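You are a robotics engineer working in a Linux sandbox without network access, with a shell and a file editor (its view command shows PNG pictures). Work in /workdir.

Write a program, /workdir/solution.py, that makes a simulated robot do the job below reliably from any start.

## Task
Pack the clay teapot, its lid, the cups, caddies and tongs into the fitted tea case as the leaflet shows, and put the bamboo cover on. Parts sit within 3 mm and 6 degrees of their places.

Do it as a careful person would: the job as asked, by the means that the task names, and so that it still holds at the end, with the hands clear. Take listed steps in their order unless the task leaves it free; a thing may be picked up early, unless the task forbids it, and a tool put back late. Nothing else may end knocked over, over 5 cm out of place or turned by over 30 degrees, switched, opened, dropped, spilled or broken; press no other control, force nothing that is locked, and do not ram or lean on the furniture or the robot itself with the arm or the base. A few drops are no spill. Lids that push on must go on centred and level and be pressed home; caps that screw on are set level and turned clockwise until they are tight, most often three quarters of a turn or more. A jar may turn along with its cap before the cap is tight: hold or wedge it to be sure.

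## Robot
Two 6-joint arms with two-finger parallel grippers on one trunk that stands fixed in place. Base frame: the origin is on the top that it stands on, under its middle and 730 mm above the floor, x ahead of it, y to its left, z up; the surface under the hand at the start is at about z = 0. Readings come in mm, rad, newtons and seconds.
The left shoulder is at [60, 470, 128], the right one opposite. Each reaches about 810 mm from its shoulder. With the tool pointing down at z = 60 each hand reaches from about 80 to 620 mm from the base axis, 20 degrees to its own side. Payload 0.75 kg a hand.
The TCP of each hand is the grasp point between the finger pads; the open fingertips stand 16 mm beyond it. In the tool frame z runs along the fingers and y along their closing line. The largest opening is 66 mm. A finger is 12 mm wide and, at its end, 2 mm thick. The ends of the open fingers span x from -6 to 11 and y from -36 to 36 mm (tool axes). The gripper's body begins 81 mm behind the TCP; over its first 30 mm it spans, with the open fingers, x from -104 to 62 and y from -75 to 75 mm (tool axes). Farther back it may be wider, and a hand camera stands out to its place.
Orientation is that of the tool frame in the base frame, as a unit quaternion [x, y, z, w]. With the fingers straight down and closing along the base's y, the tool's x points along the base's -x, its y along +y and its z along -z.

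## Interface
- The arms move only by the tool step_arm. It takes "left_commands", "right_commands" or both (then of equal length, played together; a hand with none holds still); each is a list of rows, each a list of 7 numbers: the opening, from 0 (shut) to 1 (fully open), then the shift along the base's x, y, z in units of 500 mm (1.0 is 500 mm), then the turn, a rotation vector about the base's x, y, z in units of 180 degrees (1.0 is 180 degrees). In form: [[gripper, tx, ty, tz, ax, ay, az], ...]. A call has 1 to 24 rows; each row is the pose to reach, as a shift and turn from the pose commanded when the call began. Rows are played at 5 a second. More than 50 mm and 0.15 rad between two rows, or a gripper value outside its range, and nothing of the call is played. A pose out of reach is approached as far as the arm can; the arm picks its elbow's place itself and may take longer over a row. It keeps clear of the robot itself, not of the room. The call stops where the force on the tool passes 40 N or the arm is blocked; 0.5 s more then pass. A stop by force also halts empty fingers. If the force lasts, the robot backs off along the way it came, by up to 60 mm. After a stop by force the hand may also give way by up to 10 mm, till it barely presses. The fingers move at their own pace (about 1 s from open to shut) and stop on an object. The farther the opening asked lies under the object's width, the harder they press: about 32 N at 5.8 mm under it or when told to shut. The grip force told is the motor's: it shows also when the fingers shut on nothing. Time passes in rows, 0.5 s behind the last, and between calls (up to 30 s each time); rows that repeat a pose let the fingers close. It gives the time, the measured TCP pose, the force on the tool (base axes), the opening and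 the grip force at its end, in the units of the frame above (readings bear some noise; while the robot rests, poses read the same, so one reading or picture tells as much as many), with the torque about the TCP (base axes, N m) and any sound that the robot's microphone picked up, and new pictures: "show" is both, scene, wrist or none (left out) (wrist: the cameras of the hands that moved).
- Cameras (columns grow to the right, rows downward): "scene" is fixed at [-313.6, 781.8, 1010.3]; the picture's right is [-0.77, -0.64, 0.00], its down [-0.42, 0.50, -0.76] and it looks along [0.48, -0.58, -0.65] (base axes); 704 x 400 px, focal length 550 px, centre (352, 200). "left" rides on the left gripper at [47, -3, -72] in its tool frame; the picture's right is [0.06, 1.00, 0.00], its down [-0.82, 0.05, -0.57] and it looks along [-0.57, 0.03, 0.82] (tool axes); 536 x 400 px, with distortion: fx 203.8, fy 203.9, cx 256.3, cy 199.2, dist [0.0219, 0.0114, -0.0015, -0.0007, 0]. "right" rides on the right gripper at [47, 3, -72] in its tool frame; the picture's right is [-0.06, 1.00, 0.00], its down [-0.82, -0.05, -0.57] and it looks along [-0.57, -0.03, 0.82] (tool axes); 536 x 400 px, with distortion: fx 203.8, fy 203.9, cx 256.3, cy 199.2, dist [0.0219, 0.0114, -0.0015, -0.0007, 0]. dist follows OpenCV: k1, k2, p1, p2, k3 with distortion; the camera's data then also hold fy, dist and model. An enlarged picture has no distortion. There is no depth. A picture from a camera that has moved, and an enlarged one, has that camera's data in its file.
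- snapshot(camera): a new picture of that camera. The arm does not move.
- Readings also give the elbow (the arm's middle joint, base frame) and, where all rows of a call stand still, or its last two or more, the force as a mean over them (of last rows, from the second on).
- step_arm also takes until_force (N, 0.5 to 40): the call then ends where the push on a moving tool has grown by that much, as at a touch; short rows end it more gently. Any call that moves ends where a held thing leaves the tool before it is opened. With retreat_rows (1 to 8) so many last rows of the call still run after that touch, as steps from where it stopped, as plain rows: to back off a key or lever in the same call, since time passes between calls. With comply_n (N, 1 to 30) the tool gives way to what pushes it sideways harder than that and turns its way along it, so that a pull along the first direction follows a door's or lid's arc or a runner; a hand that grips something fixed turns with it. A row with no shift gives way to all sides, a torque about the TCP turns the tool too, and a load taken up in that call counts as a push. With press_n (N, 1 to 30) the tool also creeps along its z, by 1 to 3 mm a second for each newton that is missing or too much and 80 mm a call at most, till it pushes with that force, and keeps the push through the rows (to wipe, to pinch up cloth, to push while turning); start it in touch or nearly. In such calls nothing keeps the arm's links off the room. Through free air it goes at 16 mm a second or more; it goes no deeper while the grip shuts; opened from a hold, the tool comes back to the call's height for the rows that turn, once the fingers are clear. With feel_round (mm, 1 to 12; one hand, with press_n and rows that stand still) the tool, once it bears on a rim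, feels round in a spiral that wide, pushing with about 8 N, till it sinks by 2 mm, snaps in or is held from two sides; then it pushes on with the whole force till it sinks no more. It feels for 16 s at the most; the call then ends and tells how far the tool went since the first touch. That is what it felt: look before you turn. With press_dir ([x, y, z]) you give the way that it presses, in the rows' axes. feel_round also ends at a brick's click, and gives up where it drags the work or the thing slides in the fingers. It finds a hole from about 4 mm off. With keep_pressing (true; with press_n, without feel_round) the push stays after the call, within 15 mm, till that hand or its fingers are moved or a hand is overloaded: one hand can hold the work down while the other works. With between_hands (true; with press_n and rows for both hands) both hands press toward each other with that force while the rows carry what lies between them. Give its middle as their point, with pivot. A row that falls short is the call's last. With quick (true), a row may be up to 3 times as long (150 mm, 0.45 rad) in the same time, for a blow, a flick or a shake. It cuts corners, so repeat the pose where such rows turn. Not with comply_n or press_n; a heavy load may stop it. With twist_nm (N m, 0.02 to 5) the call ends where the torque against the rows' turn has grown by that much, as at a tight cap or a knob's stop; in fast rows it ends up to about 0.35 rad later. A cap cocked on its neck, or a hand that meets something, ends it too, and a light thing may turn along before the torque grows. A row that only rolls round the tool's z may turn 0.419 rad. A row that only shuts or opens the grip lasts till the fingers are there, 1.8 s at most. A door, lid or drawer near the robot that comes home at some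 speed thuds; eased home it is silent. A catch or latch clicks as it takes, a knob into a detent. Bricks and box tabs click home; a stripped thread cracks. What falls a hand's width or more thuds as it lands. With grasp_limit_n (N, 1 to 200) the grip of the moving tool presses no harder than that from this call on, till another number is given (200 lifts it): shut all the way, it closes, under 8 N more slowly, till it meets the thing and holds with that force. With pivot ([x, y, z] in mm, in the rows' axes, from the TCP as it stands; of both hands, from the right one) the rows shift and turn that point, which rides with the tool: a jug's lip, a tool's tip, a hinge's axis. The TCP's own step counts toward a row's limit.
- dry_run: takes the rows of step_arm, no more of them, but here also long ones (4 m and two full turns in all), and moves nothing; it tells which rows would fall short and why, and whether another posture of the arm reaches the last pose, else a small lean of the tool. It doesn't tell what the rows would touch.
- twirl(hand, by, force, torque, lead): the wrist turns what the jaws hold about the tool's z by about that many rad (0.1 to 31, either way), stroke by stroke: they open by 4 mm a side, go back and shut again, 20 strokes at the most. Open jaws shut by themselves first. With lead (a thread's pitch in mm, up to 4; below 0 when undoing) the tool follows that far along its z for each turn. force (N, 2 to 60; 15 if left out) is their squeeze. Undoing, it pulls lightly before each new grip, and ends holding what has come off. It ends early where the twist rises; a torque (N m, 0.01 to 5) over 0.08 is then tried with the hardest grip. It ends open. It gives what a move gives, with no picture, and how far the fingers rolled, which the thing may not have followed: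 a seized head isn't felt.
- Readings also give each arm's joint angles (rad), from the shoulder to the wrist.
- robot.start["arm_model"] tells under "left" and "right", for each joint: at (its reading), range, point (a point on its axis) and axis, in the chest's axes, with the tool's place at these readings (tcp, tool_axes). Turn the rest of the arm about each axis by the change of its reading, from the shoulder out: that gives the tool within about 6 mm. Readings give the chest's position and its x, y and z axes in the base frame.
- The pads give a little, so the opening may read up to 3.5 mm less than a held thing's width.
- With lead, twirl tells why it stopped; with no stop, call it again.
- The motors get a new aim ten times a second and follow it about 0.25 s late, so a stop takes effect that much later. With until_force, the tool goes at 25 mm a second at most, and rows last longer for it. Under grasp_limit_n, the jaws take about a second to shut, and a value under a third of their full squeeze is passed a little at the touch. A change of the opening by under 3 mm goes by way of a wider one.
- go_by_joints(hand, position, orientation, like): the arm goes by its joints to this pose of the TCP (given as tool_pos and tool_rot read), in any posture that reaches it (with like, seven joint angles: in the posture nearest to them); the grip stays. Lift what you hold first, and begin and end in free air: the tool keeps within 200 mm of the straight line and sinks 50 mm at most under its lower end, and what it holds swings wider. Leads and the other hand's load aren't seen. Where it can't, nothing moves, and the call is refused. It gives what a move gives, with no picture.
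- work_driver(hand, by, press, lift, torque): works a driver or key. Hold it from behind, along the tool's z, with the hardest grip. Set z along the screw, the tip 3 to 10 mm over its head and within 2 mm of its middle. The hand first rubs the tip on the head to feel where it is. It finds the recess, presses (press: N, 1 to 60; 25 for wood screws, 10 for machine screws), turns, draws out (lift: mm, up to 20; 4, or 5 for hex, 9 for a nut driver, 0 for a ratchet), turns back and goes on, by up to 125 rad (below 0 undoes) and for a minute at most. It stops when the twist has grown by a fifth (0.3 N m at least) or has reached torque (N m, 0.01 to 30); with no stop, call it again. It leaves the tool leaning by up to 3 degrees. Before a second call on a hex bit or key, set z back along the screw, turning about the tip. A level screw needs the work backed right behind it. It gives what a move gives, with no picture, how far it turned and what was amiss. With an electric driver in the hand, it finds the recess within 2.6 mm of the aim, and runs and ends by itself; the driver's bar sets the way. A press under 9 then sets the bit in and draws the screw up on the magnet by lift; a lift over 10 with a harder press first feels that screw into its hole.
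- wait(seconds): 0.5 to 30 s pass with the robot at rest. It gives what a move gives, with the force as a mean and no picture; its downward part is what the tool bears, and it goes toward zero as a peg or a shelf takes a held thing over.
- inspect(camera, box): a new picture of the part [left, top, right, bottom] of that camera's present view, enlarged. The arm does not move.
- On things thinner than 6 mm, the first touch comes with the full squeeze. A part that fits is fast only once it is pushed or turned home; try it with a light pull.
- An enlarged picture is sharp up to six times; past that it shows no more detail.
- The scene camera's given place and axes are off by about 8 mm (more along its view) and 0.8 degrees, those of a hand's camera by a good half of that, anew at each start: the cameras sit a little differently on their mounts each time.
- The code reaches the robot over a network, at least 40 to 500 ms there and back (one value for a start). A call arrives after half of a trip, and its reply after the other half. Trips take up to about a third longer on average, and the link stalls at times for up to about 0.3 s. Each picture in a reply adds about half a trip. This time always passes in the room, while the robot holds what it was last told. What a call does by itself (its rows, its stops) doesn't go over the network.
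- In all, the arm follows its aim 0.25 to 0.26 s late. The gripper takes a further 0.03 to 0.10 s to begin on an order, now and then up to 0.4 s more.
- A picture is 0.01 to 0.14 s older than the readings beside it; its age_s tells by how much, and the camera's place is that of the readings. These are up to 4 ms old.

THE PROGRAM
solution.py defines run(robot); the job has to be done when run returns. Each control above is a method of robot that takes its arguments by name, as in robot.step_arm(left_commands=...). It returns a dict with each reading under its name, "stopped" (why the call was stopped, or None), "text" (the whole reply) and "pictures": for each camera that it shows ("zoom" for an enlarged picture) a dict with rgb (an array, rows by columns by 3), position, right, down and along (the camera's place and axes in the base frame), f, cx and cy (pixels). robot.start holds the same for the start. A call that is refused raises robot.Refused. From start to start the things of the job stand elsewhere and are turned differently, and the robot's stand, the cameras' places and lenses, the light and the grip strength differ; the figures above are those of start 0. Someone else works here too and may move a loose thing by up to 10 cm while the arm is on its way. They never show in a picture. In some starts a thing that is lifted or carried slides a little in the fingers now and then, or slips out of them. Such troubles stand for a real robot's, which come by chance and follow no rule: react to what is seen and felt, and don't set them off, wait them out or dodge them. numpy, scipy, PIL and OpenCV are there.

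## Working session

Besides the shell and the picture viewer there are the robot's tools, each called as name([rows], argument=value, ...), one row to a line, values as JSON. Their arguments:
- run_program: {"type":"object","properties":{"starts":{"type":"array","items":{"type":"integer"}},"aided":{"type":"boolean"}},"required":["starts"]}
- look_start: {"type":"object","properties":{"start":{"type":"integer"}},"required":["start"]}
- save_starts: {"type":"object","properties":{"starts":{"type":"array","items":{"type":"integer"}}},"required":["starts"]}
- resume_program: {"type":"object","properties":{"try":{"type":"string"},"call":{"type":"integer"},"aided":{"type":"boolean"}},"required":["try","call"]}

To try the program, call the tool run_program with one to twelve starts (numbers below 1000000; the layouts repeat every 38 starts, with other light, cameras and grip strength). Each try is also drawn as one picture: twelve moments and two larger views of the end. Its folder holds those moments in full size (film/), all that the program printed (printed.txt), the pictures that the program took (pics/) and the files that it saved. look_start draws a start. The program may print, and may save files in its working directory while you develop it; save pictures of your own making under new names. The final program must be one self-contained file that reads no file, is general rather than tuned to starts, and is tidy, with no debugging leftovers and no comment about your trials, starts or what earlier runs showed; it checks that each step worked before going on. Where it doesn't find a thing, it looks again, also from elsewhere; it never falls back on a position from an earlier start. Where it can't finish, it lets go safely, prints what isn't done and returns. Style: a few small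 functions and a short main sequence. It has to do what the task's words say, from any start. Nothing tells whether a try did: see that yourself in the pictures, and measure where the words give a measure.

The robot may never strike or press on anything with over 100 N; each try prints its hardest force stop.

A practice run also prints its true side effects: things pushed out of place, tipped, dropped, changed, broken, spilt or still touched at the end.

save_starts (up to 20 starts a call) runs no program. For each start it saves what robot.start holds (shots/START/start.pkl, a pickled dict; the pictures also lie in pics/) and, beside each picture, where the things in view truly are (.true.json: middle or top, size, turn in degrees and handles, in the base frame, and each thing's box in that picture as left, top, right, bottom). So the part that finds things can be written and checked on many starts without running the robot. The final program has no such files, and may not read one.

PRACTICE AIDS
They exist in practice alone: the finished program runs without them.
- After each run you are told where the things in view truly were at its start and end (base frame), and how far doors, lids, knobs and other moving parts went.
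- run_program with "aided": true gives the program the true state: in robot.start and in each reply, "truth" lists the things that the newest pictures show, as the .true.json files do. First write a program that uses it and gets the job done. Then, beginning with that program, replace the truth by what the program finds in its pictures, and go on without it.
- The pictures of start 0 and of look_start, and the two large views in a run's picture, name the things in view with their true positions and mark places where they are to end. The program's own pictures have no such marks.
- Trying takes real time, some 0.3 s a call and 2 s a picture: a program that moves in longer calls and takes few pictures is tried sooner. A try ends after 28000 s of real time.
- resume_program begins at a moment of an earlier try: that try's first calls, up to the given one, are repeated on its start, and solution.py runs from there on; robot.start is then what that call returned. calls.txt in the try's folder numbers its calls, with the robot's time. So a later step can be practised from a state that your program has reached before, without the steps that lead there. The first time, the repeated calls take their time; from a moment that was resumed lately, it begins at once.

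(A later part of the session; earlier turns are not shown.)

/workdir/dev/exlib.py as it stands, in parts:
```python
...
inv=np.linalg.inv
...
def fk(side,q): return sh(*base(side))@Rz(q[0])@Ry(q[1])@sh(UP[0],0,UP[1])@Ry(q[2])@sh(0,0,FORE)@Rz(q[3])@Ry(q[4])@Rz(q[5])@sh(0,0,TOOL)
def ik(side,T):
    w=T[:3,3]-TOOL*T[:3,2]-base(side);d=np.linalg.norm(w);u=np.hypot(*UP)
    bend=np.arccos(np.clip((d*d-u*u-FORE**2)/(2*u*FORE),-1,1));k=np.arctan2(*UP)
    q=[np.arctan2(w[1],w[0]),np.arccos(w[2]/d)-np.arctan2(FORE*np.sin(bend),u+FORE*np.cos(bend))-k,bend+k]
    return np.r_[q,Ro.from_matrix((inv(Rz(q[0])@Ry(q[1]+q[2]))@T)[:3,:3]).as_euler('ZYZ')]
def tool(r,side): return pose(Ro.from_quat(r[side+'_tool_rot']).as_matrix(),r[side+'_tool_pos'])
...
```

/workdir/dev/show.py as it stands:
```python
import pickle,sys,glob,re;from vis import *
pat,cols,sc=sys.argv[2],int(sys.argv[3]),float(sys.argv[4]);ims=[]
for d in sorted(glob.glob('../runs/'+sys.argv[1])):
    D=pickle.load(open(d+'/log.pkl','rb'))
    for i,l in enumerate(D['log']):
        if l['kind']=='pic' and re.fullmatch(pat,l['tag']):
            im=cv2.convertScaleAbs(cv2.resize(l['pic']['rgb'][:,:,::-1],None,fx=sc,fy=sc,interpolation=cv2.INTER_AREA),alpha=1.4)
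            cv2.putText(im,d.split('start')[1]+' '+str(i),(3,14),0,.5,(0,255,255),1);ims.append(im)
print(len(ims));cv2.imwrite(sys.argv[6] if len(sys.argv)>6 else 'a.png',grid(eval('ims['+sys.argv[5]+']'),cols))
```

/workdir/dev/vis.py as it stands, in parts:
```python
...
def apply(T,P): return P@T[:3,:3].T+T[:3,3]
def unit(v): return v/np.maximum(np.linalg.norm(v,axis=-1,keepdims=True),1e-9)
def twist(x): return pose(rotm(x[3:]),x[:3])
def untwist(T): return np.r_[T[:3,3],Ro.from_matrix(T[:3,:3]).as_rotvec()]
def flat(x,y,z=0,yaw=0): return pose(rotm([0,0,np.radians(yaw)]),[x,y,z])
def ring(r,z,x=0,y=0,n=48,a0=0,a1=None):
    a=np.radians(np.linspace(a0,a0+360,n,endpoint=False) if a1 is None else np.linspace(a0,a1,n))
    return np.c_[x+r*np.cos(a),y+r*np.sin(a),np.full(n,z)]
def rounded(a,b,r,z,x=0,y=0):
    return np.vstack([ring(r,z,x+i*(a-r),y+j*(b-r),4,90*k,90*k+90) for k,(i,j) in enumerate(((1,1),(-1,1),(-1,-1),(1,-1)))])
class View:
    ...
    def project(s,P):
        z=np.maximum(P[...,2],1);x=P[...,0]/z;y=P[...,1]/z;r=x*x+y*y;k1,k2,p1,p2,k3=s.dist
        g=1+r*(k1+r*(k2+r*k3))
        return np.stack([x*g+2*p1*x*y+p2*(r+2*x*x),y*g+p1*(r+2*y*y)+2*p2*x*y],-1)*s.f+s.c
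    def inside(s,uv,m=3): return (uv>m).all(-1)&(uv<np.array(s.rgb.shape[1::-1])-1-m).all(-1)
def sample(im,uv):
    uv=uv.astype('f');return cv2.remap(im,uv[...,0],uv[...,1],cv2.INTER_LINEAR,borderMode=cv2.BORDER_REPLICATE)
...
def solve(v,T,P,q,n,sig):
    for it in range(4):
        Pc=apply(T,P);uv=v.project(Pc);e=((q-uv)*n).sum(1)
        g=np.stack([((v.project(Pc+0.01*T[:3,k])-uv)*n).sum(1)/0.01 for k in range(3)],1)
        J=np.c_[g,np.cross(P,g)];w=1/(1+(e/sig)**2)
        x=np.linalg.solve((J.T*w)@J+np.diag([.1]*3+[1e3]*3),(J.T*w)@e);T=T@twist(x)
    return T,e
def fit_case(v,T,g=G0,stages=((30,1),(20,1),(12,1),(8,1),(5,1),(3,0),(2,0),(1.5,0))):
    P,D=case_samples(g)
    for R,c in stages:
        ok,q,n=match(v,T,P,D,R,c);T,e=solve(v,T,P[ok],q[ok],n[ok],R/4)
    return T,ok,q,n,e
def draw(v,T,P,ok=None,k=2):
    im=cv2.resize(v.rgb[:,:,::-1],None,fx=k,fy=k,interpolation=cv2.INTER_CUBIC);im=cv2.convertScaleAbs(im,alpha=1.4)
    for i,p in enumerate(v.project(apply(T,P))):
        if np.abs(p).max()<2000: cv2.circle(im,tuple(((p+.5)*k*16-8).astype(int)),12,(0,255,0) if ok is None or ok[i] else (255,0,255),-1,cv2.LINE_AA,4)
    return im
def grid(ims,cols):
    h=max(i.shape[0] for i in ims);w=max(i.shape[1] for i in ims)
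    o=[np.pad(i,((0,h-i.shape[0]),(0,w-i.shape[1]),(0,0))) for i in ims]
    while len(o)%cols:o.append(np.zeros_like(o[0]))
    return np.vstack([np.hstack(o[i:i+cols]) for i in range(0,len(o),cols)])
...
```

View /workdir/dev/a.png

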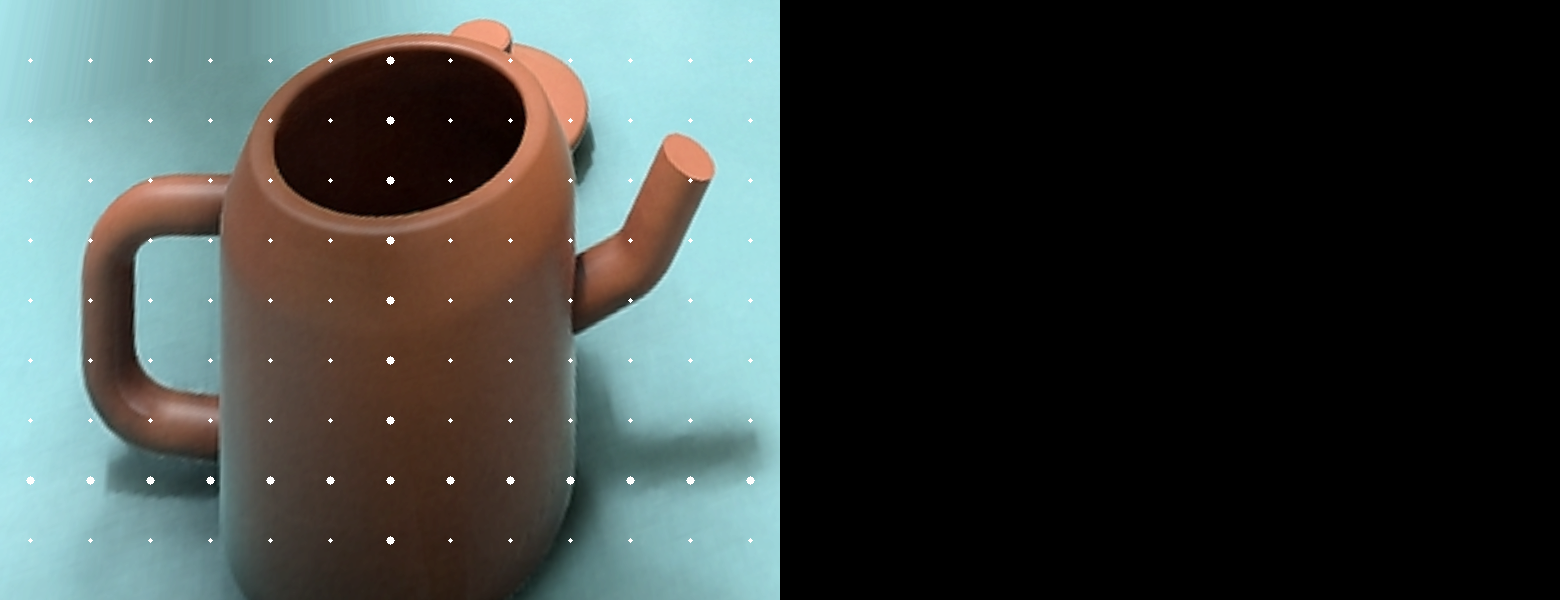

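```bash
cd /workdir/dev; cat > an5.py <<'E'
import pickle,sys,glob;from vis import *
import exlib as X
from scipy.optimize import least_squares
np.set_printoptions(precision=2,suppress=True,linewidth=200)
g,obs=pickle.load(open('caseobs.pkl','rb'))
for c in sorted({(o['run'],o['cam']) for o in obs if o['cam']!='scene'}):
    O=[o for o in obs if (o['run'],o['cam'])==c];side=c[1]
    for o in O:
        v=o['v'];v.f,v.c,v.dist=o['f0'],o['c0']+.25,o['d0'];o['T']=fit_case(v,o['T'],g,((2,0),(1.5,0)))[0];o['T'][:3,3]*=1.002
    Q=[X.ik(side,tool(o['r'],side)) for o in O];M=inv(tool(O[0]['r'],side))@O[0]['v'].T
    def res(x,pr=True):
        r=[]
        for o,q in zip(O,Q):
            A=X.fk(side,q+np.radians(x[:6]))@twist(x[6:12]*[1,1,1,.01745,.01745,.01745])
            B=o['W']@flat(x[12],x[13],0,x[14])@inv(o['T'])@inv(M)
            r.append(np.r_[(B-A)[:3,3],np.degrees(untwist(B@inv(A))[3:])])
        if not pr:return np.array(r)
        return np.r_[(np.array(r)/[.3,.3,.3,.1,.1,.1]).ravel(),x/([4]*6+[4]*3+[.5]*3+[.3]*3)]
    x=least_squares(res,np.zeros(15)).x
    print(c[0][-7:],side,len(O),'dq',x[:6],'mount',x[6:12],'rms',res(x,False).std(0))
E
python3 an5.py; python3 show.py '007*' '(overz) (celadon cup)' 6 0.48 ':24' a.png;  python3 show.py '007*' '(overz) (.*caddy|.*tongs)' 6 0.48 :18 b.png
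```

```text
start17 left 9 dq [-0.65 -0.48  1.33  0.48 -2.37  2.05] mount [-0.41  1.14 -5.66 -0.25 -0.23  0.03] rms [0.47 0.46 0.48 0.12 0.13 0.11]
start17 right 9 dq [ 0.95 -0.02 -0.07 -2.22 -0.56  0.32] mount [-1.27  3.23 -2.64 -0.3  -0.05  0.  ] rms [0.36 0.43 0.38 0.18 0.16 0.09]
start22 left 9 dq [-0.41 -0.25 -0.03  0.44 -0.66  0.55] mount [ 3.58 -1.21 -0.84  0.44 -0.34  0.01] rms [0.39 0.35 0.37 0.07 0.09 0.13]
start22 right 9 dq [ 0.44  0.41 -0.72 -1.56  0.34 -0.48] mount [-1.83 -2.65 -4.51 -0.43  0.25 -0.01] rms [0.59 0.52 0.54 0.17 0.17 0.1 ]
start29 left 9 dq [ 0.66  0.54 -0.63 -0.05  1.56 -1.35] mount [ 3.58  4.89 -3.48  0.09 -0.28 -0.02] rms [0.21 0.45 0.54 0.07 0.08 0.09]
start29 right 9 dq [-1.74 -0.28 -0.21  3.35  1.76 -4.23] mount [-5.07  2.02  1.12 -0.16 -0.08 -0.07] rms [0.19 0.19 0.36 0.11 0.08 0.06]
start37 left 9 dq [-1.42 -0.03 -0.35  3.35 -0.61 -0.66] mount [ 2.99 -4.01 -5.45  0.02 -0.15 -0.01] rms [0.29 0.36 0.24 0.09 0.07 0.08]
start37 right 8 dq [ 0.08  0.65 -0.76 -0.89  0.98  0.53] mount [-6.41  0.92 -0.99  0.17 -0.36  0.01] rms [0.19 0.48 0.27 0.18 0.11 0.06]
_start6 left 8 dq [ 1.12  0.5  -0.75 -0.87  3.4   2.59] mount [  6.31 -10.28  -5.14   0.1   -0.02   0.04] rms [0.18 0.42 0.3  0.15 0.14 0.15]
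_start6 right 9 dq [ 0.46 -0.17 -0.07  0.48 -0.59 -2.85] mount [-1.94  1.38  1.51 -0.37  0.28 -0.04] rms [0.28 0.33 0.39 0.07 0.11 0.05]
_start9 left 9 dq [ 0.66  0.38 -0.51 -1.11  1.06  0.26] mount [ 11.08  -7.27 -11.56  -0.05  -0.55   0.  ] rms [0.36 0.33 0.22 0.13 0.15 0.05]
_start9 right 7 dq [-0.82  0.06 -0.23  1.22  1.29 -1.88] mount [-7.99 -1.7   7.56 -0.29 -0.23 -0.03] rms [0.27 0.35 0.49 0.11 0.19 0.07]
17
11
```

View /workdir/dev/a.png

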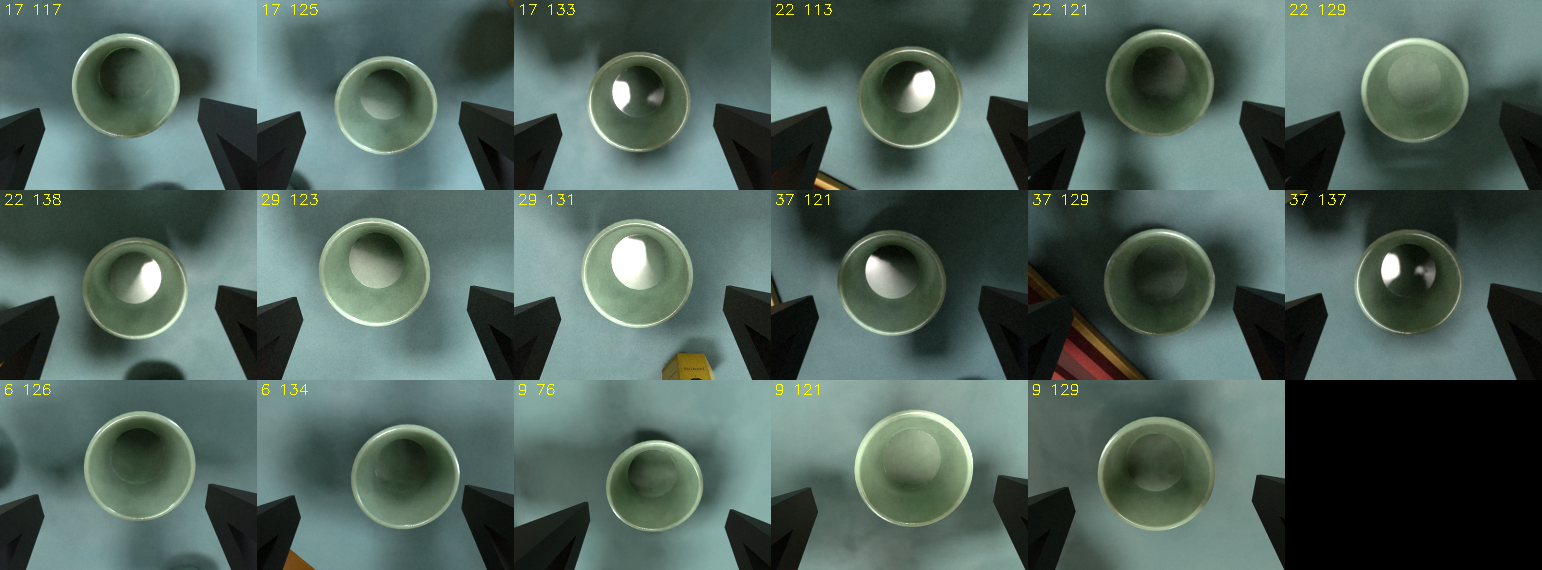

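View /workdir/dev/b.png

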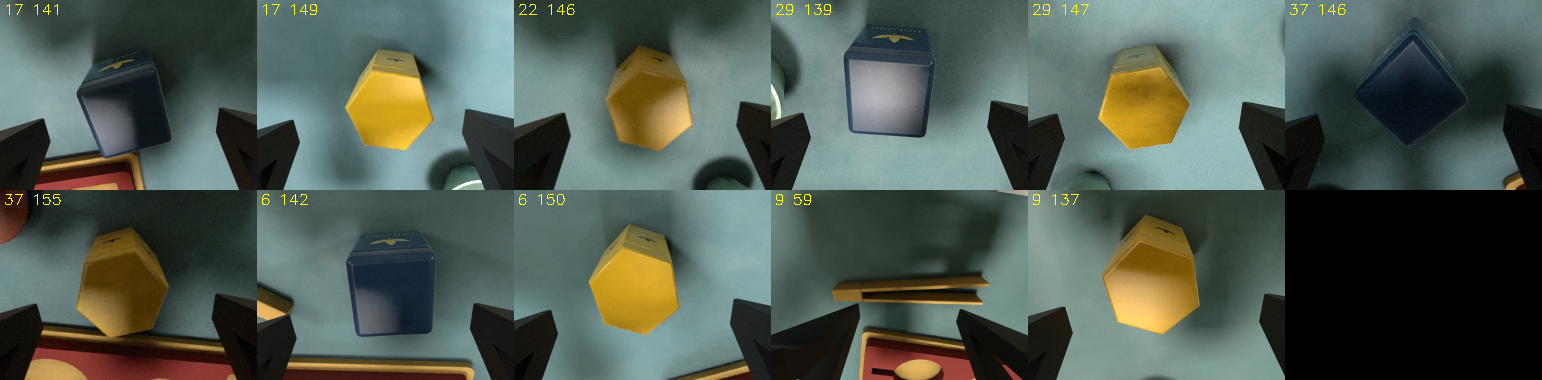

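```bash
cd /workdir/dev; cat > an6.py <<'E'
import pickle,sys,glob;from vis import *
import exlib as X
np.set_printoptions(precision=1,suppress=True,linewidth=200)
ALL=[];texts=set()
for d in sorted(glob.glob('../runs/007_*')):
    D=pickle.load(open(d+'/log.pkl','rb'))
    for side in('left','right'):
        prev=None;R=[]
        for l in D['log']:
            if l['kind']!='move' or l['side']!=side:continue
            for t in l['r']['text'].split('\n'):
                if not t.startswith(('left_','right_','time','chest')) and 'joints allow' not in t:texts.add(t)
            q=X.ik(side,tool(l['r'],side));c=X.ik(side,l['cmd'])
            if prev is not None:R.append(np.r_[q,(c-q)*1e3,q-prev])
            prev=q
        ALL.append((d[-7:]+side,np.array(R)))
def feats(R):
    q=R[:,:6];u=np.sin(q[:,1]+.196);f=np.sin(q[:,1]+q[:,2]);t=np.sin(q[:,1]+q[:,2]+q[:,4]);return u,f,t
R=np.vstack([r for _,r in ALL]);u,f,t=feats(R)
for j in range(6):
    for s in(1,-1):
        m=R[:,12+j]*s>.02
        if m.sum()<5:continue
        A=np.c_[np.ones(len(u)),u,f,t][m][:,{1:[0,1,2,3],2:[2,3],4:[0,3]}.get(j,[0])];y=R[m,6+j];x=np.linalg.lstsq(A,y)[0]
        r=y-A@x;ids=np.concatenate([[i]*len(r_) for i,(_,r_) in enumerate(ALL)])[m]
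        print(j,s,m.sum(),x,'std',r.std().round(1),'per arm',np.array([r[ids==i].mean() if (ids==i).any() else 0 for i in range(12)]))
print(list(texts)[:10])
E
python3 an6.py; python3 show.py '007*start29' 'fingerz?' 4 0.74 '0:8' a.png
```

```text
0 1 86 [3.4] std 4.1 per arm [ 4.1  2.3 -0.3  1.2 -1.1 -1.  -1.4  0.1 -2.6  0.9 -0.5 -1.6]
0 -1 80 [-3.2] std 2.7 per arm [ 0.5 -2.3  0.5 -1.4  0.5  0.9  0.8  0.2  1.6 -2.1 -0.1  1.5]
1 1 150 [10.8 -8.1 -9.1 -4.3] std 3.5 per arm [-1.3 -0.3 -1.6  1.1  0.8  0.3 -0.1 -1.   1.8 -0.4  0.3 -0.2]
1 -1 126 [-41.5 -24.3  13.8  -5.6] std 3.5 per arm [-0.5  2.8 -0.9 -0.1  1.5  1.7  2.  -2.1  0.1 -0.4 -0.7 -2.6]
2 1 162 [ 4.1 -4.5] std 5.3 per arm [ 2.4  0.5  1.3 -0.8 -2.4 -1.3 -3.4  3.1 -1.9  3.4 -1.2 -1.5]
2 -1 131 [-16.6   6.2] std 5.8 per arm [ 6.5 -1.1  1.6 -3.7  0.9  0.2 -2.8  0.9 -0.1 -2.3  1.5  1. ]
4 1 138 [ 5.3 -5.2] std 4.3 per arm [-2.8 -0.4  1.   2.6 -0.3 -1.2  1.8 -1.2  0.9 -0.1  0.6 -0.9]
4 -1 161 [-6.9 -1.9] std 5.0 per arm [-3.9 -0.2 -1.6  1.4  1.3  3.   1.8 -1.9  0.8 -2.5  2.1 -0.8]
5 1 62 [6.] std 5.4 per arm [ 5.2 -2.6 -0.8 -0.4 -1.8 -0.7  0.2  3.2 -3.8  2.3 -1.4  0.2]
5 -1 130 [-6.4] std 3.8 per arm [ 0.4 -0.3 -0.7  0.3 -0.1  1.5 -1.5 -0.4  0.  -1.1  0.5  1.5]
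[]
16
```

View /workdir/dev/a.png

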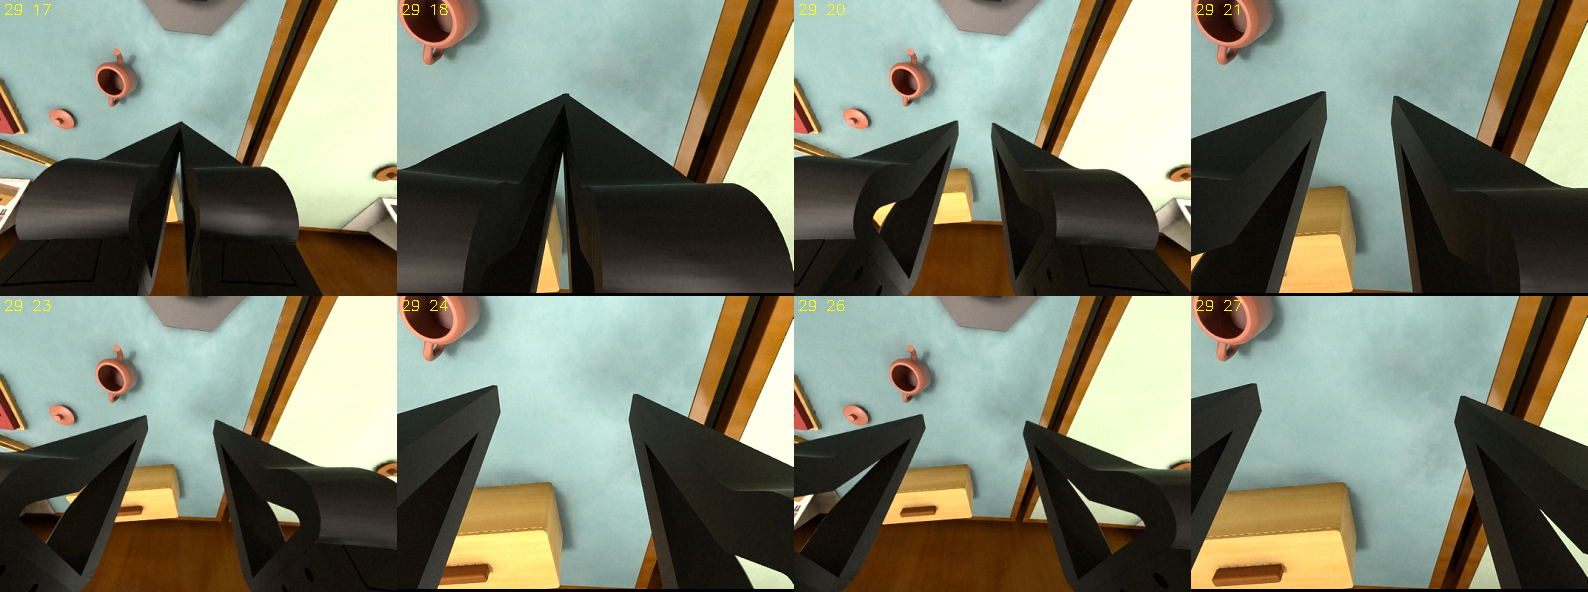

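```bash
cd /workdir/dev; head -5 ../runs/007_start6/calls.txt | cut -c1-300; cat > gen.py <<'E'
from vis import *
import exlib as X
UPV=np.array([0,0,1.])
def lathe(*prof,n=40): return np.vstack([ring(r,z,n=n) for r,z in prof])
def block(a,b,r,z0,z1,e=0.,eb=0.):
    return np.vstack([rounded(a-eb,b-eb,max(r-eb,.1),z0),rounded(a,b,r,z0+eb),rounded(a,b,r,z1-e),rounded(a-e,b-e,max(r-e,.1),z1)])
def tube(r,*path):
    p=np.array([[x,0,z] for x,z in path],float);d=unit(np.diff(p,axis=0));t=unit(np.r_[d[:1],d[:-1]+d[1:],d[-1:]])
    c=ring(r,0,n=12);R=[q+c[:,:1]*np.cross([0,1,0],k)+c[:,1:2]*[0,1,0] for q,k in zip(p,t)]
    return [np.r_[a,b] for a,b in zip(R,R[1:])]
class Shape:
    def __init__(s,solids,marks=(),step=3):
        s.planes=[];E=[];o=0
        for pts in solids:
            h=ConvexHull(pts);s.planes.append(np.unique(h.equations.round(4),axis=0));N=h.equations[:,:3]
            E+=[(*(np.delete(h.simplices[i],k)+o),N[i],N[j]) for (i,k),j in np.ndenumerate(h.neighbors) if i<j and N[i]@N[j]<.9999];o+=len(pts)
        for L in marks:
            E+=[(o+i,o+(i+1)%len(L),UPV,unit(np.cross(L[(i+1)%len(L)]-L[i],UPV))) for i in range(len(L))];o+=len(L)
        V=np.vstack([*solids,*marks]);S=[]
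        for a,b,n1,n2 in E:
            l=np.linalg.norm(V[a]-V[b]);k=round(l/step+.25)
            S+=[(a,b,(i+.5)/k,n1,n2) for i in range(k)]
        s.a,s.b,s.t,s.n1,s.n2=map(np.array,zip(*S));s.P=s.pts(V);s.D=unit(V[s.b]-V[s.a])
    def pts(s,V): return V[s.a]+s.t[:,None]*(V[s.b]-V[s.a])
    def hides(s,P,eye,m):
        out=np.zeros(len(P),bool)
        for pl in s.planes:
            a=P@pl[:,:3].T+pl[:,3]-m;b=pl[:,:3]@eye+pl[:,3]-m;t=a/(a-b+1e-9)
            out|=np.where(b<a,t,0).max(1).clip(0)<np.where(b>a,t,1).min(1).clip(None,1)
        return out
    def visible(s,T,others=()):
        eye=inv(T)[:3,3];f1=((eye-s.P)*s.n1).sum(1)>0;f2=((eye-s.P)*s.n2).sum(1)>0
        i=np.flatnonzero((f1!=f2)|(f1&((s.n1*s.n2).sum(1)<.4)))
        i=i[~s.hides(s.P[i],eye,-.15)]
        for sh,U in others:
            A=inv(U);i=i[~sh.hides(apply(A@T,s.P[i]),A[:3,3],1.5)]
        return i
def undist(p):
    if 'dist' not in p:return p
    K=np.array([[p['f'],0,p['cx']-.25],[0,p['fy'],p['cy']-.25],[0,0,1]]);K2=np.array([[p['f'],0,p['cx']-.5],[0,p['f'],p['cy']-.5],[0,0,1]])
    m=cv2.initUndistortRectifyMap(K,p['dist'],None,K2,p['rgb'].shape[1::-1],cv2.CV_32FC1)
    q={k:v for k,v in p.items() if k not in('dist','fy')};q['rgb']=cv2.remap(p['rgb'],*m,cv2.INTER_CUBIC,borderMode=cv2.BORDER_REPLICATE);return q
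def feat(v):
    L=np.log(v.im+12);return np.dstack([L.mean(-1),2*(L[...,0]-L[...,1]),2*(L[...,2]-L[...,1])]).astype('f')
def gmatch(v,sh,T,i,R):
    if not hasattr(v,'ft'):v.ft=np.dstack([v.im.mean(-1),2*(v.im[...,0]-v.im[...,1]),2*(v.im[...,2]-v.im[...,1])]).astype('f')
    Pc=apply(T,sh.P[i]);uv=v.project(Pc);t=unit(v.project(Pc+0.1*sh.D[i]@T[:3,:3].T)-uv);n=np.c_[-t[:,1],t[:,0]]
    s=np.arange(-R-1,R+1.01,.5);g=uv[:,None]+s[None,:,None]*n[:,None]
    pr=sum(sample(v.ft,g+k*t[:,None]) for k in(-2,0,2))/3
    sc=np.linalg.norm(pr[:,4:]-pr[:,:-4],axis=-1);s=s[2:-2]
    pk=(sc[:,1:-1]>=sc[:,2:])&(sc[:,1:-1]>sc[:,:-2])
    j=(pk*np.sqrt(sc[:,1:-1])*np.exp(-.5*(s[1:-1]/R)**2)).argmax(1)+1;r=np.arange(len(j))
    a,b,c=sc[r,j-1],sc[r,j],sc[r,j+1];off=s[j]+.5*np.clip((c-a)/np.maximum(2*(2*b-a-c),1e-6),-1,1)
    return v.inside(uv)&(Pc[:,2]>20)&(b>4)&pk[r,j-1],uv+off[:,None]*n,n
def gfit(v,sh,T0,sig,reach,others=(),T=None):
    T=T0 if T is None else T;W=1/np.r_[sig[:3],np.radians(sig[3:])]**2
    for R in reach:
        i=sh.visible(T,others)
        if len(i)<10:return None
        ok,q,n=gmatch(v,sh,T,i,R);P=sh.P[i][ok];q=q[ok];n=n[ok]
        if ok.sum()<10:return None
        for it in range(4):
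            Pc=apply(T,P);uv=v.project(Pc);e=((q-uv)*n).sum(1)
            g=np.stack([((v.project(Pc+0.01*T[:3,k])-uv)*n).sum(1)/0.01 for k in range(3)],1)
            J=np.c_[g,np.cross(P,g)];sg=max(R/4,.5);w=1/(sg**2+e**2)/8
            x=np.linalg.solve((J.T*w)@J+np.diag(W),(J.T*w)@e-W*untwist(inv(T0)@T));T=T@twist(x)
    return T,i,ok,q,n,e
def fingers(g,w):
    f=np.array([[g['x1'],0,g['z']],[g['x0'],0,g['z']+g['dz']],[g['x1'],g['t'],g['z']],[g['x0'],g['t'],g['z']+g['dz']],
       [g['X1'],g['d'],-15],[g['X0'],g['d'],-15],[g['X1'],g['T'],-15],[g['X0'],g['T'],-15]])+[0,w/2+g['o'],0]
    return [f,f*[1,-1,1]],[]
def tongs(g):
    arm=np.array([[x,y+k,z] for x,y in((g['j'],g['w0']+(g['w1']-g['w0'])*(g['j']+65)/130),(65,g['w1'])) for k in(0,-g['t']) for z in(0,18)])
    blk=np.array([[x,y*k,z] for x,y in((-65,g['w0']),(g['j'],arm[0,1])) for k in(1,-1) for z in(0,18)])
    return [arm,arm*[1,-1,1],blk],[]
MOD={
'clay teapot':(lambda g:([lathe((g['r0'],0),(g['r'],g['z0']),(g['r'],g['z1']),(g['r2'],g['z2']),(g['r3'],g['h']))]+tube(g['hr'],(-28,g['ha']),(g['hx']+8,g['ha']),(g['hx']+2.3,g['ha']+2.3),(g['hx'],g['ha']+8),(g['hx'],g['hb']-8),(g['hx']+2.3,g['hb']-2.3),(g['hx']+8,g['hb']),(-27,g['hb']))+tube(g['sr'],(27,g['s0']),(g['s1x'],g['s1z']),(g['s2x'],g['s2z'])),[ring(g['ri'],g['zi'])[::-1]]),
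   dict(r0=27.5,r=29,z0=2,z1=46,r2=24.5,z2=59,r3=23.3,h=60,hr=4.2,ha=9.5,hb=46,hx=-48,sr=4.4,s0=29,s1x=41,s1z=36,s2x=48.5,s2z=54,ri=20.5,zi=59.9),['h','zi','r0','z0','z2']),
'clay lid':(lambda g:([lathe((g['r']-.6,g['z0']),(g['r'],g['z0']+.6),(g['r'],g['z1']),(g['r']-1,g['z1']+1),(10,g['z2'])),lathe((g['k0'],g['z2']),(g['k1'],g['h']-.7),(g['k1']-.7,g['h']),n=16)],[]),dict(r=24.5,z0=5,z1=7,z2=12,k0=6,k1=7.5,h=26),['h']),
'celadon cup':(lambda g:([lathe((g['r0'],0),(g['r'],g['h']-1.5),(g['r']-.1,g['h']-.7),(g['r']-.8,g['h']))],[ring(g['ri'],g['h']-.1)[::-1]]),dict(r0=15.5,r=27.5,h=38,ri=25),['h']),
'square caddy':(lambda g:([block(g['a'],g['a'],g['r'],0,g['h'],g['e'],g['eb'])],[]),dict(a=19,r=2.5,h=62,e=1,eb=1),['h']),
'six-sided caddy':(lambda g:([lathe((g['r0'],0),(g['r'],g['h']-g['e']),(g['r']-g['e'],g['h']),n=6)],[]),dict(r0=21.9,r=22,h=62,e=.4),['h','e']),
'bamboo tongs':(tongs,dict(j=-43,w0=5,w1=10,t=3),[]),
'bamboo cover':(lambda g:([block(g['a'],g['b'],g['r'],0,g['h'],g['e']),block(g['ha'],g['hb'],2,g['h'],g['H'],1.2)],[]),dict(a=132,b=62,r=7,h=93,e=.5,ha=40,hb=7,H=111),['a','e']),
}
FG=dict(x1=6,x0=-6,z=16,dz=0,t=2,X1=9,X0=-9,d=0,T=20,o=0)
def tune(build,g,fixed,obs,sig,iters=4,reach=(3,2)):
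    keys=[k for k in g if k not in fixed];g0=dict(g);g=dict(g)
    for it in range(iters):
        H=np.eye(len(keys))*3;b=np.array([g0[k]-g[k] for k in keys])*3.;E=[];cache={}
        for o in obs:
            a=o.get('arg',())
            if a not in cache:
                sh=Shape(*build(g,*a));cache[a]=sh,[sh.pts(np.vstack(sum(build({**g,k:g[k]+.01},*a),[]))) for k in keys]
            sh,dP=cache[a];v=o['v'];sg=np.array(o.get('sig',sig),float);r=gfit(v,sh,o['T0'],sg,reach,o.get('others',()),o['T'])
            if r is None:continue
            T,i,ok,q,n,e=r;o['T']=T;o['r']=r;o['sh']=sh;k=i[ok]
            f=lambda T,P:(v.project(apply(T,P[k]))*n).sum(1)
            f0=f(T,sh.P);w=1/(.25+e**2)/8;E.append(e)
            Jp=np.stack([(f(T@twist(x*1e-4),sh.P)-f0)/1e-4 for x in np.eye(6)],1);J=np.stack([(f(T,p)-f0)/.01 for p in dP],1)
            A=(Jp.T*w)@Jp+np.diag(1/np.r_[sg[:3],np.radians(sg[3:])]**2);B=(Jp.T*w)@J
            H+=(J.T*w)@J-B.T@np.linalg.solve(A,B);b+=(J.T*w)@e
        for k,x in zip(keys,np.linalg.solve(H,b)):g[k]+=x
    print(len(obs),'med',np.median(abs(np.concatenate(E))).round(2),{k:round(float(x),2) for k,x in g.items()})
    return g
E
cat > an7.py <<'E'
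import pickle,sys,glob;from gen import *
from scipy.optimize import least_squares
np.set_printoptions(precision=2,suppress=True,linewidth=200)
g,obs=pickle.load(open('caseobs.pkl','rb'));CAL={}
for c in sorted({(o['run'],o['cam']) for o in obs if o['cam']!='scene'}):
    O=[o for o in obs if (o['run'],o['cam'])==c];side=c[1]
    for o in O:
        v=o['v'];v.f,v.c,v.dist=o['f0'],o['c0']+.25,o['d0'];o['T']=fit_case(v,o['T'],g,((2,0),(1.5,0)))[0];o['T'][:3,3]*=1.002
    Q=[X.ik(side,tool(o['r'],side)) for o in O];M=inv(tool(O[0]['r'],side))@O[0]['v'].T
    def res(x):
        r=[]
        for o,q in zip(O,Q):
            A=X.fk(side,q+x[:6])@twist(x[6:12]);B=o['W']@flat(x[12],x[13],0,x[14])@inv(o['T'])@inv(M)
            r.append(np.r_[(B-A)[:3,3],np.degrees(untwist(B@inv(A))[3:])])
        return np.r_[(np.array(r)/[.3,.3,.3,.1,.1,.1]).ravel(),x/([.07]*6+[5]*3+[.009]*3+[.3]*3)]
    x=least_squares(res,np.zeros(15)).x;CAL[c]=(x[:6],twist(x[6:12])@M,M)
pickle.dump(CAL,open('cal.pkl','wb'))
O=[]
for d in sorted(glob.glob('../runs/007_*')):
    for l in pickle.load(open(d+'/log.pkl','rb'))['log']:
        if l['kind']=='pic' and l['tag']=='fingerz':
            w=l['r'][l['side']+'_grip_width']
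            if w>10:O.append(dict(v=View(l['pic']),T0=inv(CAL[d,l['cam']][1]),arg=(round(w),),c=(d,l['cam'])));O[-1]['T']=O[-1]['T0']
g=tune(fingers,FG,['X1'],O,[.5,.5,.5,.1,.1,.1],5,(16,10,6))
g=tune(fingers,g,['X1'],O,[1,1,1,.1,.1,.1],5,(8,4,2))
g=tune(fingers,g,['X1'],O,[1,1,1,.1,.1,.1],5,(3,2))
for o in O:print(o['c'],o['arg'],untwist(inv(o['T0'])@o['T'])[:3],np.median(abs(o['r'][5])).round(2))
cv2.imwrite('a.png',grid([draw(o['v'],o['T'],o['sh'].P[o['r'][1]],o['r'][2],1) for o in O[:6]],3))
E
python3 an7.py
```

```text
1 0.8 s go_by_joints
2 4.5 s step_arm
3 5.3 s go_by_joints
4 7.9 s step_arm
5 8.1 s snapshot
36 med 2.8 {'x1': 5.87, 'x0': -4.56, 'z': 16.31, 'dz': -0.48, 't': 2.91, 'X1': 9.0, 'X0': -8.56, 'd': 0.01, 'T': 19.98, 'o': 0.02}
36 med 0.51 {'x1': 6.01, 'x0': -3.02, 'z': 16.49, 'dz': -0.57, 't': 2.94, 'X1': 9.0, 'X0': -8.42, 'd': 0.06, 'T': 20.34, 'o': 0.15}
36 med 0.47 {'x1': 6.15, 'x0': -2.33, 'z': 16.6, 'dz': -0.55, 't': 2.94, 'X1': 9.0, 'X0': -8.16, 'd': 0.15, 'T': 20.47, 'o': 0.15}
('../runs/007_start17', 'left') (22,) [-0.26 -0.24  0.45] 0.43
('../runs/007_start17', 'left') (44,) [-0.09 -0.47  0.24] 0.52
('../runs/007_start17', 'left') (66,) [ 0.53 -0.04  0.59] 0.25
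('../runs/007_start17', 'right') (22,) [-0.07 -0.21 -0.22] 0.31
('../runs/007_start17', 'right') (44,) [ 0.17 -0.27 -0.6 ] 0.59
('../runs/007_start17', 'right') (66,) [0.74 0.11 0.13] 0.3
('../runs/007_start22', 'left') (22,) [-0.64 -0.14 -0.7 ] 0.48
('../runs/007_start22', 'left') (44,) [-0.23  0.24  0.37] 0.69
('../runs/007_start22', 'left') (66,) [-0.03 -0.27 -1.01] 0.51
('../runs/007_start22', 'right') (22,) [ 0.01 -0.15  0.08] 0.63
('../runs/007_start22', 'right') (44,) [-0.1   0.61  0.04] 0.63
('../runs/007_start22', 'right') (66,) [ 0.37  0.49 -0.28] 0.25
('../runs/007_start29', 'left') (22,) [0.83 0.15 0.22] 0.52
('../runs/007_start29', 'left') (44,) [1.06 0.06 0.07] 0.85
('../runs/007_start29', 'left') (66,) [0.97 0.19 0.68] 0.25
('../runs/007_start29', 'right') (22,) [-0.65 -0.33  0.01] 0.62
('../runs/007_start29', 'right') (44,) [ 0.01 -0.01 -0.38] 0.81
('../runs/007_start29', 'right') (66,) [0.3  0.1  0.04] 0.53
('../runs/007_start37', 'left') (22,) [-0.39  0.56  0.14] 0.62
('../runs/007_start37', 'left') (44,) [-0.58 -0.34  0.11] 0.75
('../runs/007_start37', 'left') (66,) [0.36 0.02 0.07] 0.2
('../runs/007_start37', 'right') (22,) [ 0.17 -0.1   0.05] 0.2
('../runs/007_start37', 'right') (44,) [-0.02 -0.35 -0.1 ] 0.69
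('../runs/007_start37', 'right') (66,) [ 1.11 -0.02  1.23] 0.29
('../runs/007_start6', 'left') (22,) [-0.27  0.05  0.14] 0.55
('../runs/007_start6', 'left') (44,) [ 0.27  0.26 -0.49] 0.4
('../runs/007_start6', 'left') (66,) [-0.03  0.18 -0.04] 0.38
('../runs/007_start6', 'right') (22,) [ 0.11  0.44 -0.06] 0.37
('../runs/007_start6', 'right') (44,) [-0.13 -0.29 -0.75] 0.47
('../runs/007_start6', 'right') (66,) [0.65 0.2  0.39] 0.19
('../runs/007_start9', 'left') (22,) [0.83 0.24 0.41] 0.69
('../runs/007_start9', 'left') (44,) [1.2  0.15 0.06] 0.63
('../runs/007_start9', 'left') (66,) [ 1.27 -0.12  0.01] 0.52
('../runs/007_start9', 'right') (22,) [-0.57  0.13  0.29] 0.62
('../runs/007_start9', 'right') (44,) [-0.11  0.15  0.03] 0.59
('../runs/007_start9', 'right') (66,) [ 0.49  0.31 -0.12] 0.31
```

View /workdir/dev/a.png

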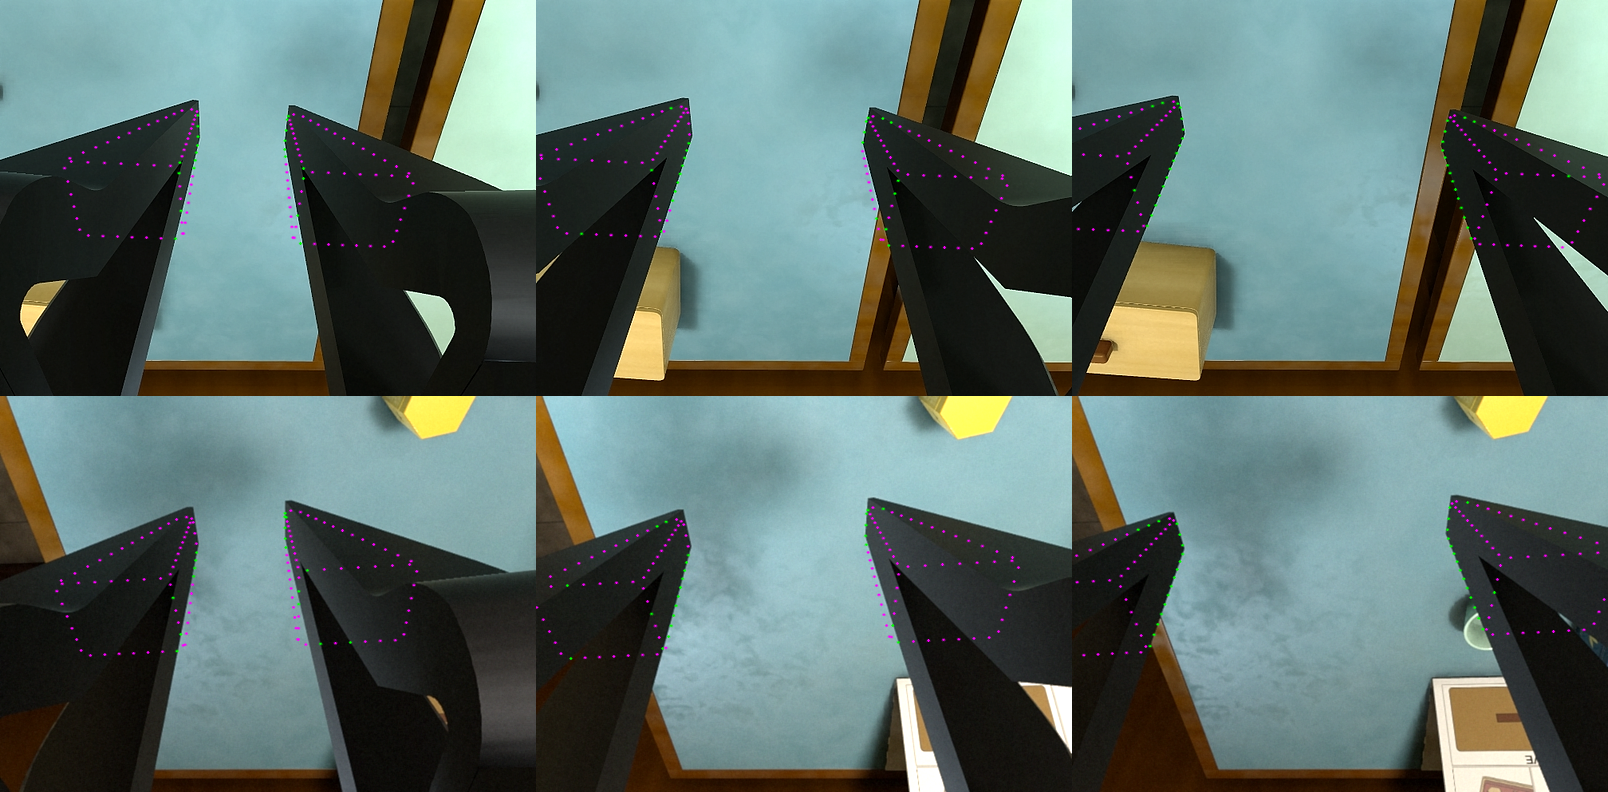

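```bash
cd /workdir/dev; cat > an8.py <<'E'
import pickle,sys,glob;from gen import *
np.set_printoptions(precision=2,suppress=True,linewidth=200)
CAL=pickle.load(open('cal.pkl','rb'))
O=[]
for d in sorted(glob.glob('../runs/007_*')):
    for l in pickle.load(open(d+'/log.pkl','rb'))['log']:
        if l['kind']=='pic' and l['tag']=='fingerz':
            w=l['r'][l['side']+'_grip_width']
            if w>10:O.append(dict(v=View(l['pic']),T0=inv(CAL[d,l['cam']][1]),arg=(round(w),),c=(d,l['cam'])));O[-1]['T']=O[-1]['T0']
g=dict(x1=9,x0=-2,z=16,dz=0,t=2,X1=17,X0=-8,d=2,T=20,o=0)
g=tune(fingers,g,[],O,[.5,.5,.5,.1,.1,.1],5,(8,5))
for k in range(3):g=tune(fingers,g,[],O,[1.5,1.5,1.5,.1,.1,.1],4,(3,2))
for c in sorted({o['c'] for o in O}):print(c,*[untwist(inv(o['T0'])@o['T'])[:3] for o in O if o['c']==c])
FG=g
OB=pickle.load(open('objobs.pkl','rb'));ims=[];GG={};ALL={}
F=Shape(*fingers({**FG},66))
big=fingers(FG,66)[0];F=Shape([np.r_[f[:4],f[:4]+2.2*(f[4:]-f[:4])] for f in big])
for name,(build,g,fixed) in MOD.items():
    O=[]
    for o in OB:
        if o['name']!=name:continue
        o['v']=View(undist(o['pic']))
        if o['cam']!='scene':
            dq,M,_=CAL[o['run'],o['cam']];o['others']=[(F,inv(M))]
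            if o['T'] is None:o['T']=inv(X.fk(o['cam'],X.ik(o['cam'],tool(o['r'],o['cam']))+dq)@M)@o['W']
        elif o['T'] is None:continue
        else:o['sig']=[3,3,1,.3,.3,1]
        o['T0']=o['T'];k=o['v'].f[0]/np.linalg.norm(o['T'][:3,3])
        r=gfit(o['v'],Shape(*build(g)),o['T'],np.array([3,3,1,.3,.3,1]),(4*k,3*k,2*k,max(2,k)),o.get('others',()))
        if r is None or (abs(r[5])<max(1,k*.7)).sum()<.45*len(r[1]):continue
        o['T']=r[0];O.append(o)
    print(name);
    for k in range(2):g=tune(build,g,fixed,O,[2,2,1,.3,.3,1],3,(3,2))
    GG[name]=g;d=np.array([untwist(inv(o['T0'])@o['T']) for o in O if o['cam']!='scene']);d[:,3:]*=57.3;print('  dev',d.mean(0),d.std(0))
    ALL[name]=[{k:o[k] for k in('run','i','cam','tag','pic','T','T0')} for o in O]
    O.sort(key=lambda o:-o['v'].f[0]/np.linalg.norm(o['T'][:3,3])*(o['cam']!='scene')*o['r'][2].sum())
    ims+=[cv2.resize(draw(o['v'],o['T'],o['sh'].P[o['r'][1]],o['r'][2],1),None,fx=.75,fy=.75,interpolation=cv2.INTER_AREA) for o in O[:2]]
cv2.imwrite('a.png',grid(ims,4));pickle.dump((GG,ALL),open('shapes.pkl','wb'))
E
time python3 an8.py
```

```text
36 med 0.94 {'x1': 8.39, 'x0': -1.8, 'z': 15.75, 'dz': 0.29, 't': 0.66, 'X1': 15.84, 'X0': -9.6, 'd': 1.98, 'T': 20.15, 'o': 0.04}
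36 med 0.49 {'x1': 9.59, 'x0': -1.4, 'z': 15.7, 'dz': 0.12, 't': 0.58, 'X1': 16.67, 'X0': -8.98, 'd': 2.21, 'T': 20.42, 'o': -0.01}
36 med 0.49 {'x1': 11.02, 'x0': 1.11, 'z': 15.4, 'dz': -0.08, 't': -0.12, 'X1': 17.6, 'X0': -8.39, 'd': 2.48, 'T': 20.83, 'o': -0.07}
36 med 0.38 {'x1': 10.76, 'x0': 0.17, 'z': 15.16, 'dz': 0.03, 't': -0.1, 'X1': 17.37, 'X0': -8.65, 'd': 2.42, 'T': 20.77, 'o': -0.2}
('../runs/007_start17', 'left') [-1.18 -0.02  0.96] [-0.49 -0.15  0.44] [-0.53 -0.12  0.55]
('../runs/007_start17', 'right') [ 0.31 -0.06 -0.48] [-0.23  0.11  0.09] [0.17 0.1  0.44]
('../runs/007_start22', 'left') [0.76 0.5  0.13] [ 0.64  0.18 -0.  ] [0.1  0.19 0.01]
('../runs/007_start22', 'right') [-0.51 -0.11  0.29] [-0.17  0.39 -0.37] [ 0.02  0.12 -1.61]
('../runs/007_start29', 'left') [-1.3   0.25  0.11] [ 0.05  0.18 -1.3 ] [-0.2   0.25 -1.5 ]
('../runs/007_start29', 'right') [-0.84 -0.06  0.56] [-0.44 -0.39  0.5 ] [ 0.02 -0.02 -0.07]
('../runs/007_start37', 'left') [-1.08  0.04  0.55] [-0.16  0.61  1.53] [-0.24  0.95  0.84]
('../runs/007_start37', 'right') [-0.67 -0.05 -0.18] [-0.74  0.39 -0.35] [-0.16  0.07 -1.14]
('../runs/007_start6', 'left') [-1.08 -0.37 -0.35] [ 0.22  0.04 -0.13] [-0.62  0.09  0.53]
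('../runs/007_start6', 'right') [-0.03 -0.02  0.57] [-0.04  0.17 -0.21] [0.25 0.14 0.57]
('../runs/007_start9', 'left') [-0.7  -0.12 -1.4 ] [ 0.3   0.42 -0.27] [ 0.11 -0.05 -1.25]
('../runs/007_start9', 'right') [-0.13 -0.09  0.61] [ 0.3   0.22 -0.3 ] [-0.52  0.21 -0.23]
clay teapot
13 med 0.3 {'r0': 27.5, 'r': 28.94, 'z0': 2.0, 'z1': 47.64, 'r2': 25.27, 'z2': 59.0, 'r3': 24.25, 'h': 60.0, 'hr': 4.14, 'ha': 9.87, 'hb': 46.29, 'hx': -48.04, 'sr': 4.67, 's0': 29.54, 's1x': 40.4, 's1z': 36.96, 's2x': 48.19, 's2z': 54.15, 'ri': 20.81, 'zi': 59.9}
13 med 0.25 {'r0': 27.5, 'r': 28.86, 'z0': 2.0, 'z1': 48.83, 'r2': 25.37, 'z2': 59.0, 'r3': 24.39, 'h': 60.0, 'hr': 4.15, 'ha': 10.07, 'hb': 46.26, 'hx': -48.04, 'sr': 4.79, 's0': 29.82, 's1x': 40.01, 's1z': 37.46, 's2x': 48.05, 's2z': 54.25, 'ri': 20.85, 'zi': 59.9}
  dev [ 0.82  1.1   0.55  0.02 -0.03 -0.11] [1.16 0.63 1.65 0.03 0.11 0.46]
clay lid
30 med 0.17 {'r': 24.64, 'z0': 6.96, 'z1': 8.14, 'z2': 12.84, 'k0': 6.19, 'k1': 7.15, 'h': 26.0}
30 med 0.16 {'r': 24.56, 'z0': 7.75, 'z1': 8.89, 'z2': 13.47, 'k0': 6.19, 'k1': 7.03, 'h': 26.0}
  dev [-0.81  0.01  0.3  -0.   -0.01 -0.  ] [1.43 1.11 0.88 0.06 0.04 0.01]
celadon cup
100 med 0.27 {'r0': 14.95, 'r': 27.26, 'h': 38.0, 'ri': 24.72}
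100 med 0.27 {'r0': 14.9, 'r': 27.25, 'h': 38.0, 'ri': 24.67}
  dev [-0.17 -0.2   0.43 -0.01  0.    0.  ] [1.22 1.02 1.04 0.07 0.05 0.02]
square caddy
40 med 0.24 {'a': 18.84, 'r': 2.78, 'h': 62.0, 'e': 1.38, 'eb': 1.0}
40 med 0.23 {'a': 18.82, 'r': 2.87, 'h': 62.0, 'e': 1.36, 'eb': 1.11}
  dev [-0.47  0.23  0.15 -0.01  0.02  0.05] [1.19 0.75 0.77 0.09 0.09 0.27]
six-sided caddy
36 med 0.21 {'r0': 21.96, 'r': 21.91, 'h': 62.0, 'e': 0.4}
36 med 0.22 {'r0': 21.96, 'r': 21.91, 'h': 62.0, 'e': 0.4}
  dev [-0.41  0.5   0.04 -0.   -0.    0.03] [1.08 1.3  0.77 0.07 0.08 0.39]
bamboo tongs
28 med 0.2 {'j': -42.76, 'w0': 4.83, 'w1': 9.89, 't': 2.77}
28 med 0.21 {'j': -42.58, 'w0': 4.83, 'w1': 9.88, 't': 2.76}
  dev [-0.05 -0.09 -0.47 -0.12  0.02 -0.15] [1.03 0.86 0.54 0.22 0.05 0.31]
bamboo cover
14 med 0.13 {'a': 132.0, 'b': 61.84, 'r': 7.25, 'h': 91.08, 'e': 0.5, 'ha': 40.05, 'hb': 7.12, 'H': 110.32}
14 med 0.11 {'a': 132.0, 'b': 61.93, 'r': 7.47, 'h': 90.65, 'e': 0.5, 'ha': 40.41, 'hb': 7.2, 'H': 110.06}
  dev [ 0.07  0.18  1.01  0.13 -0.01 -0.3 ] [1.65 1.51 0.51 0.16 0.12 0.33]
real	0m33.376s
user	0m30.135s
sys	0m3.181s
```

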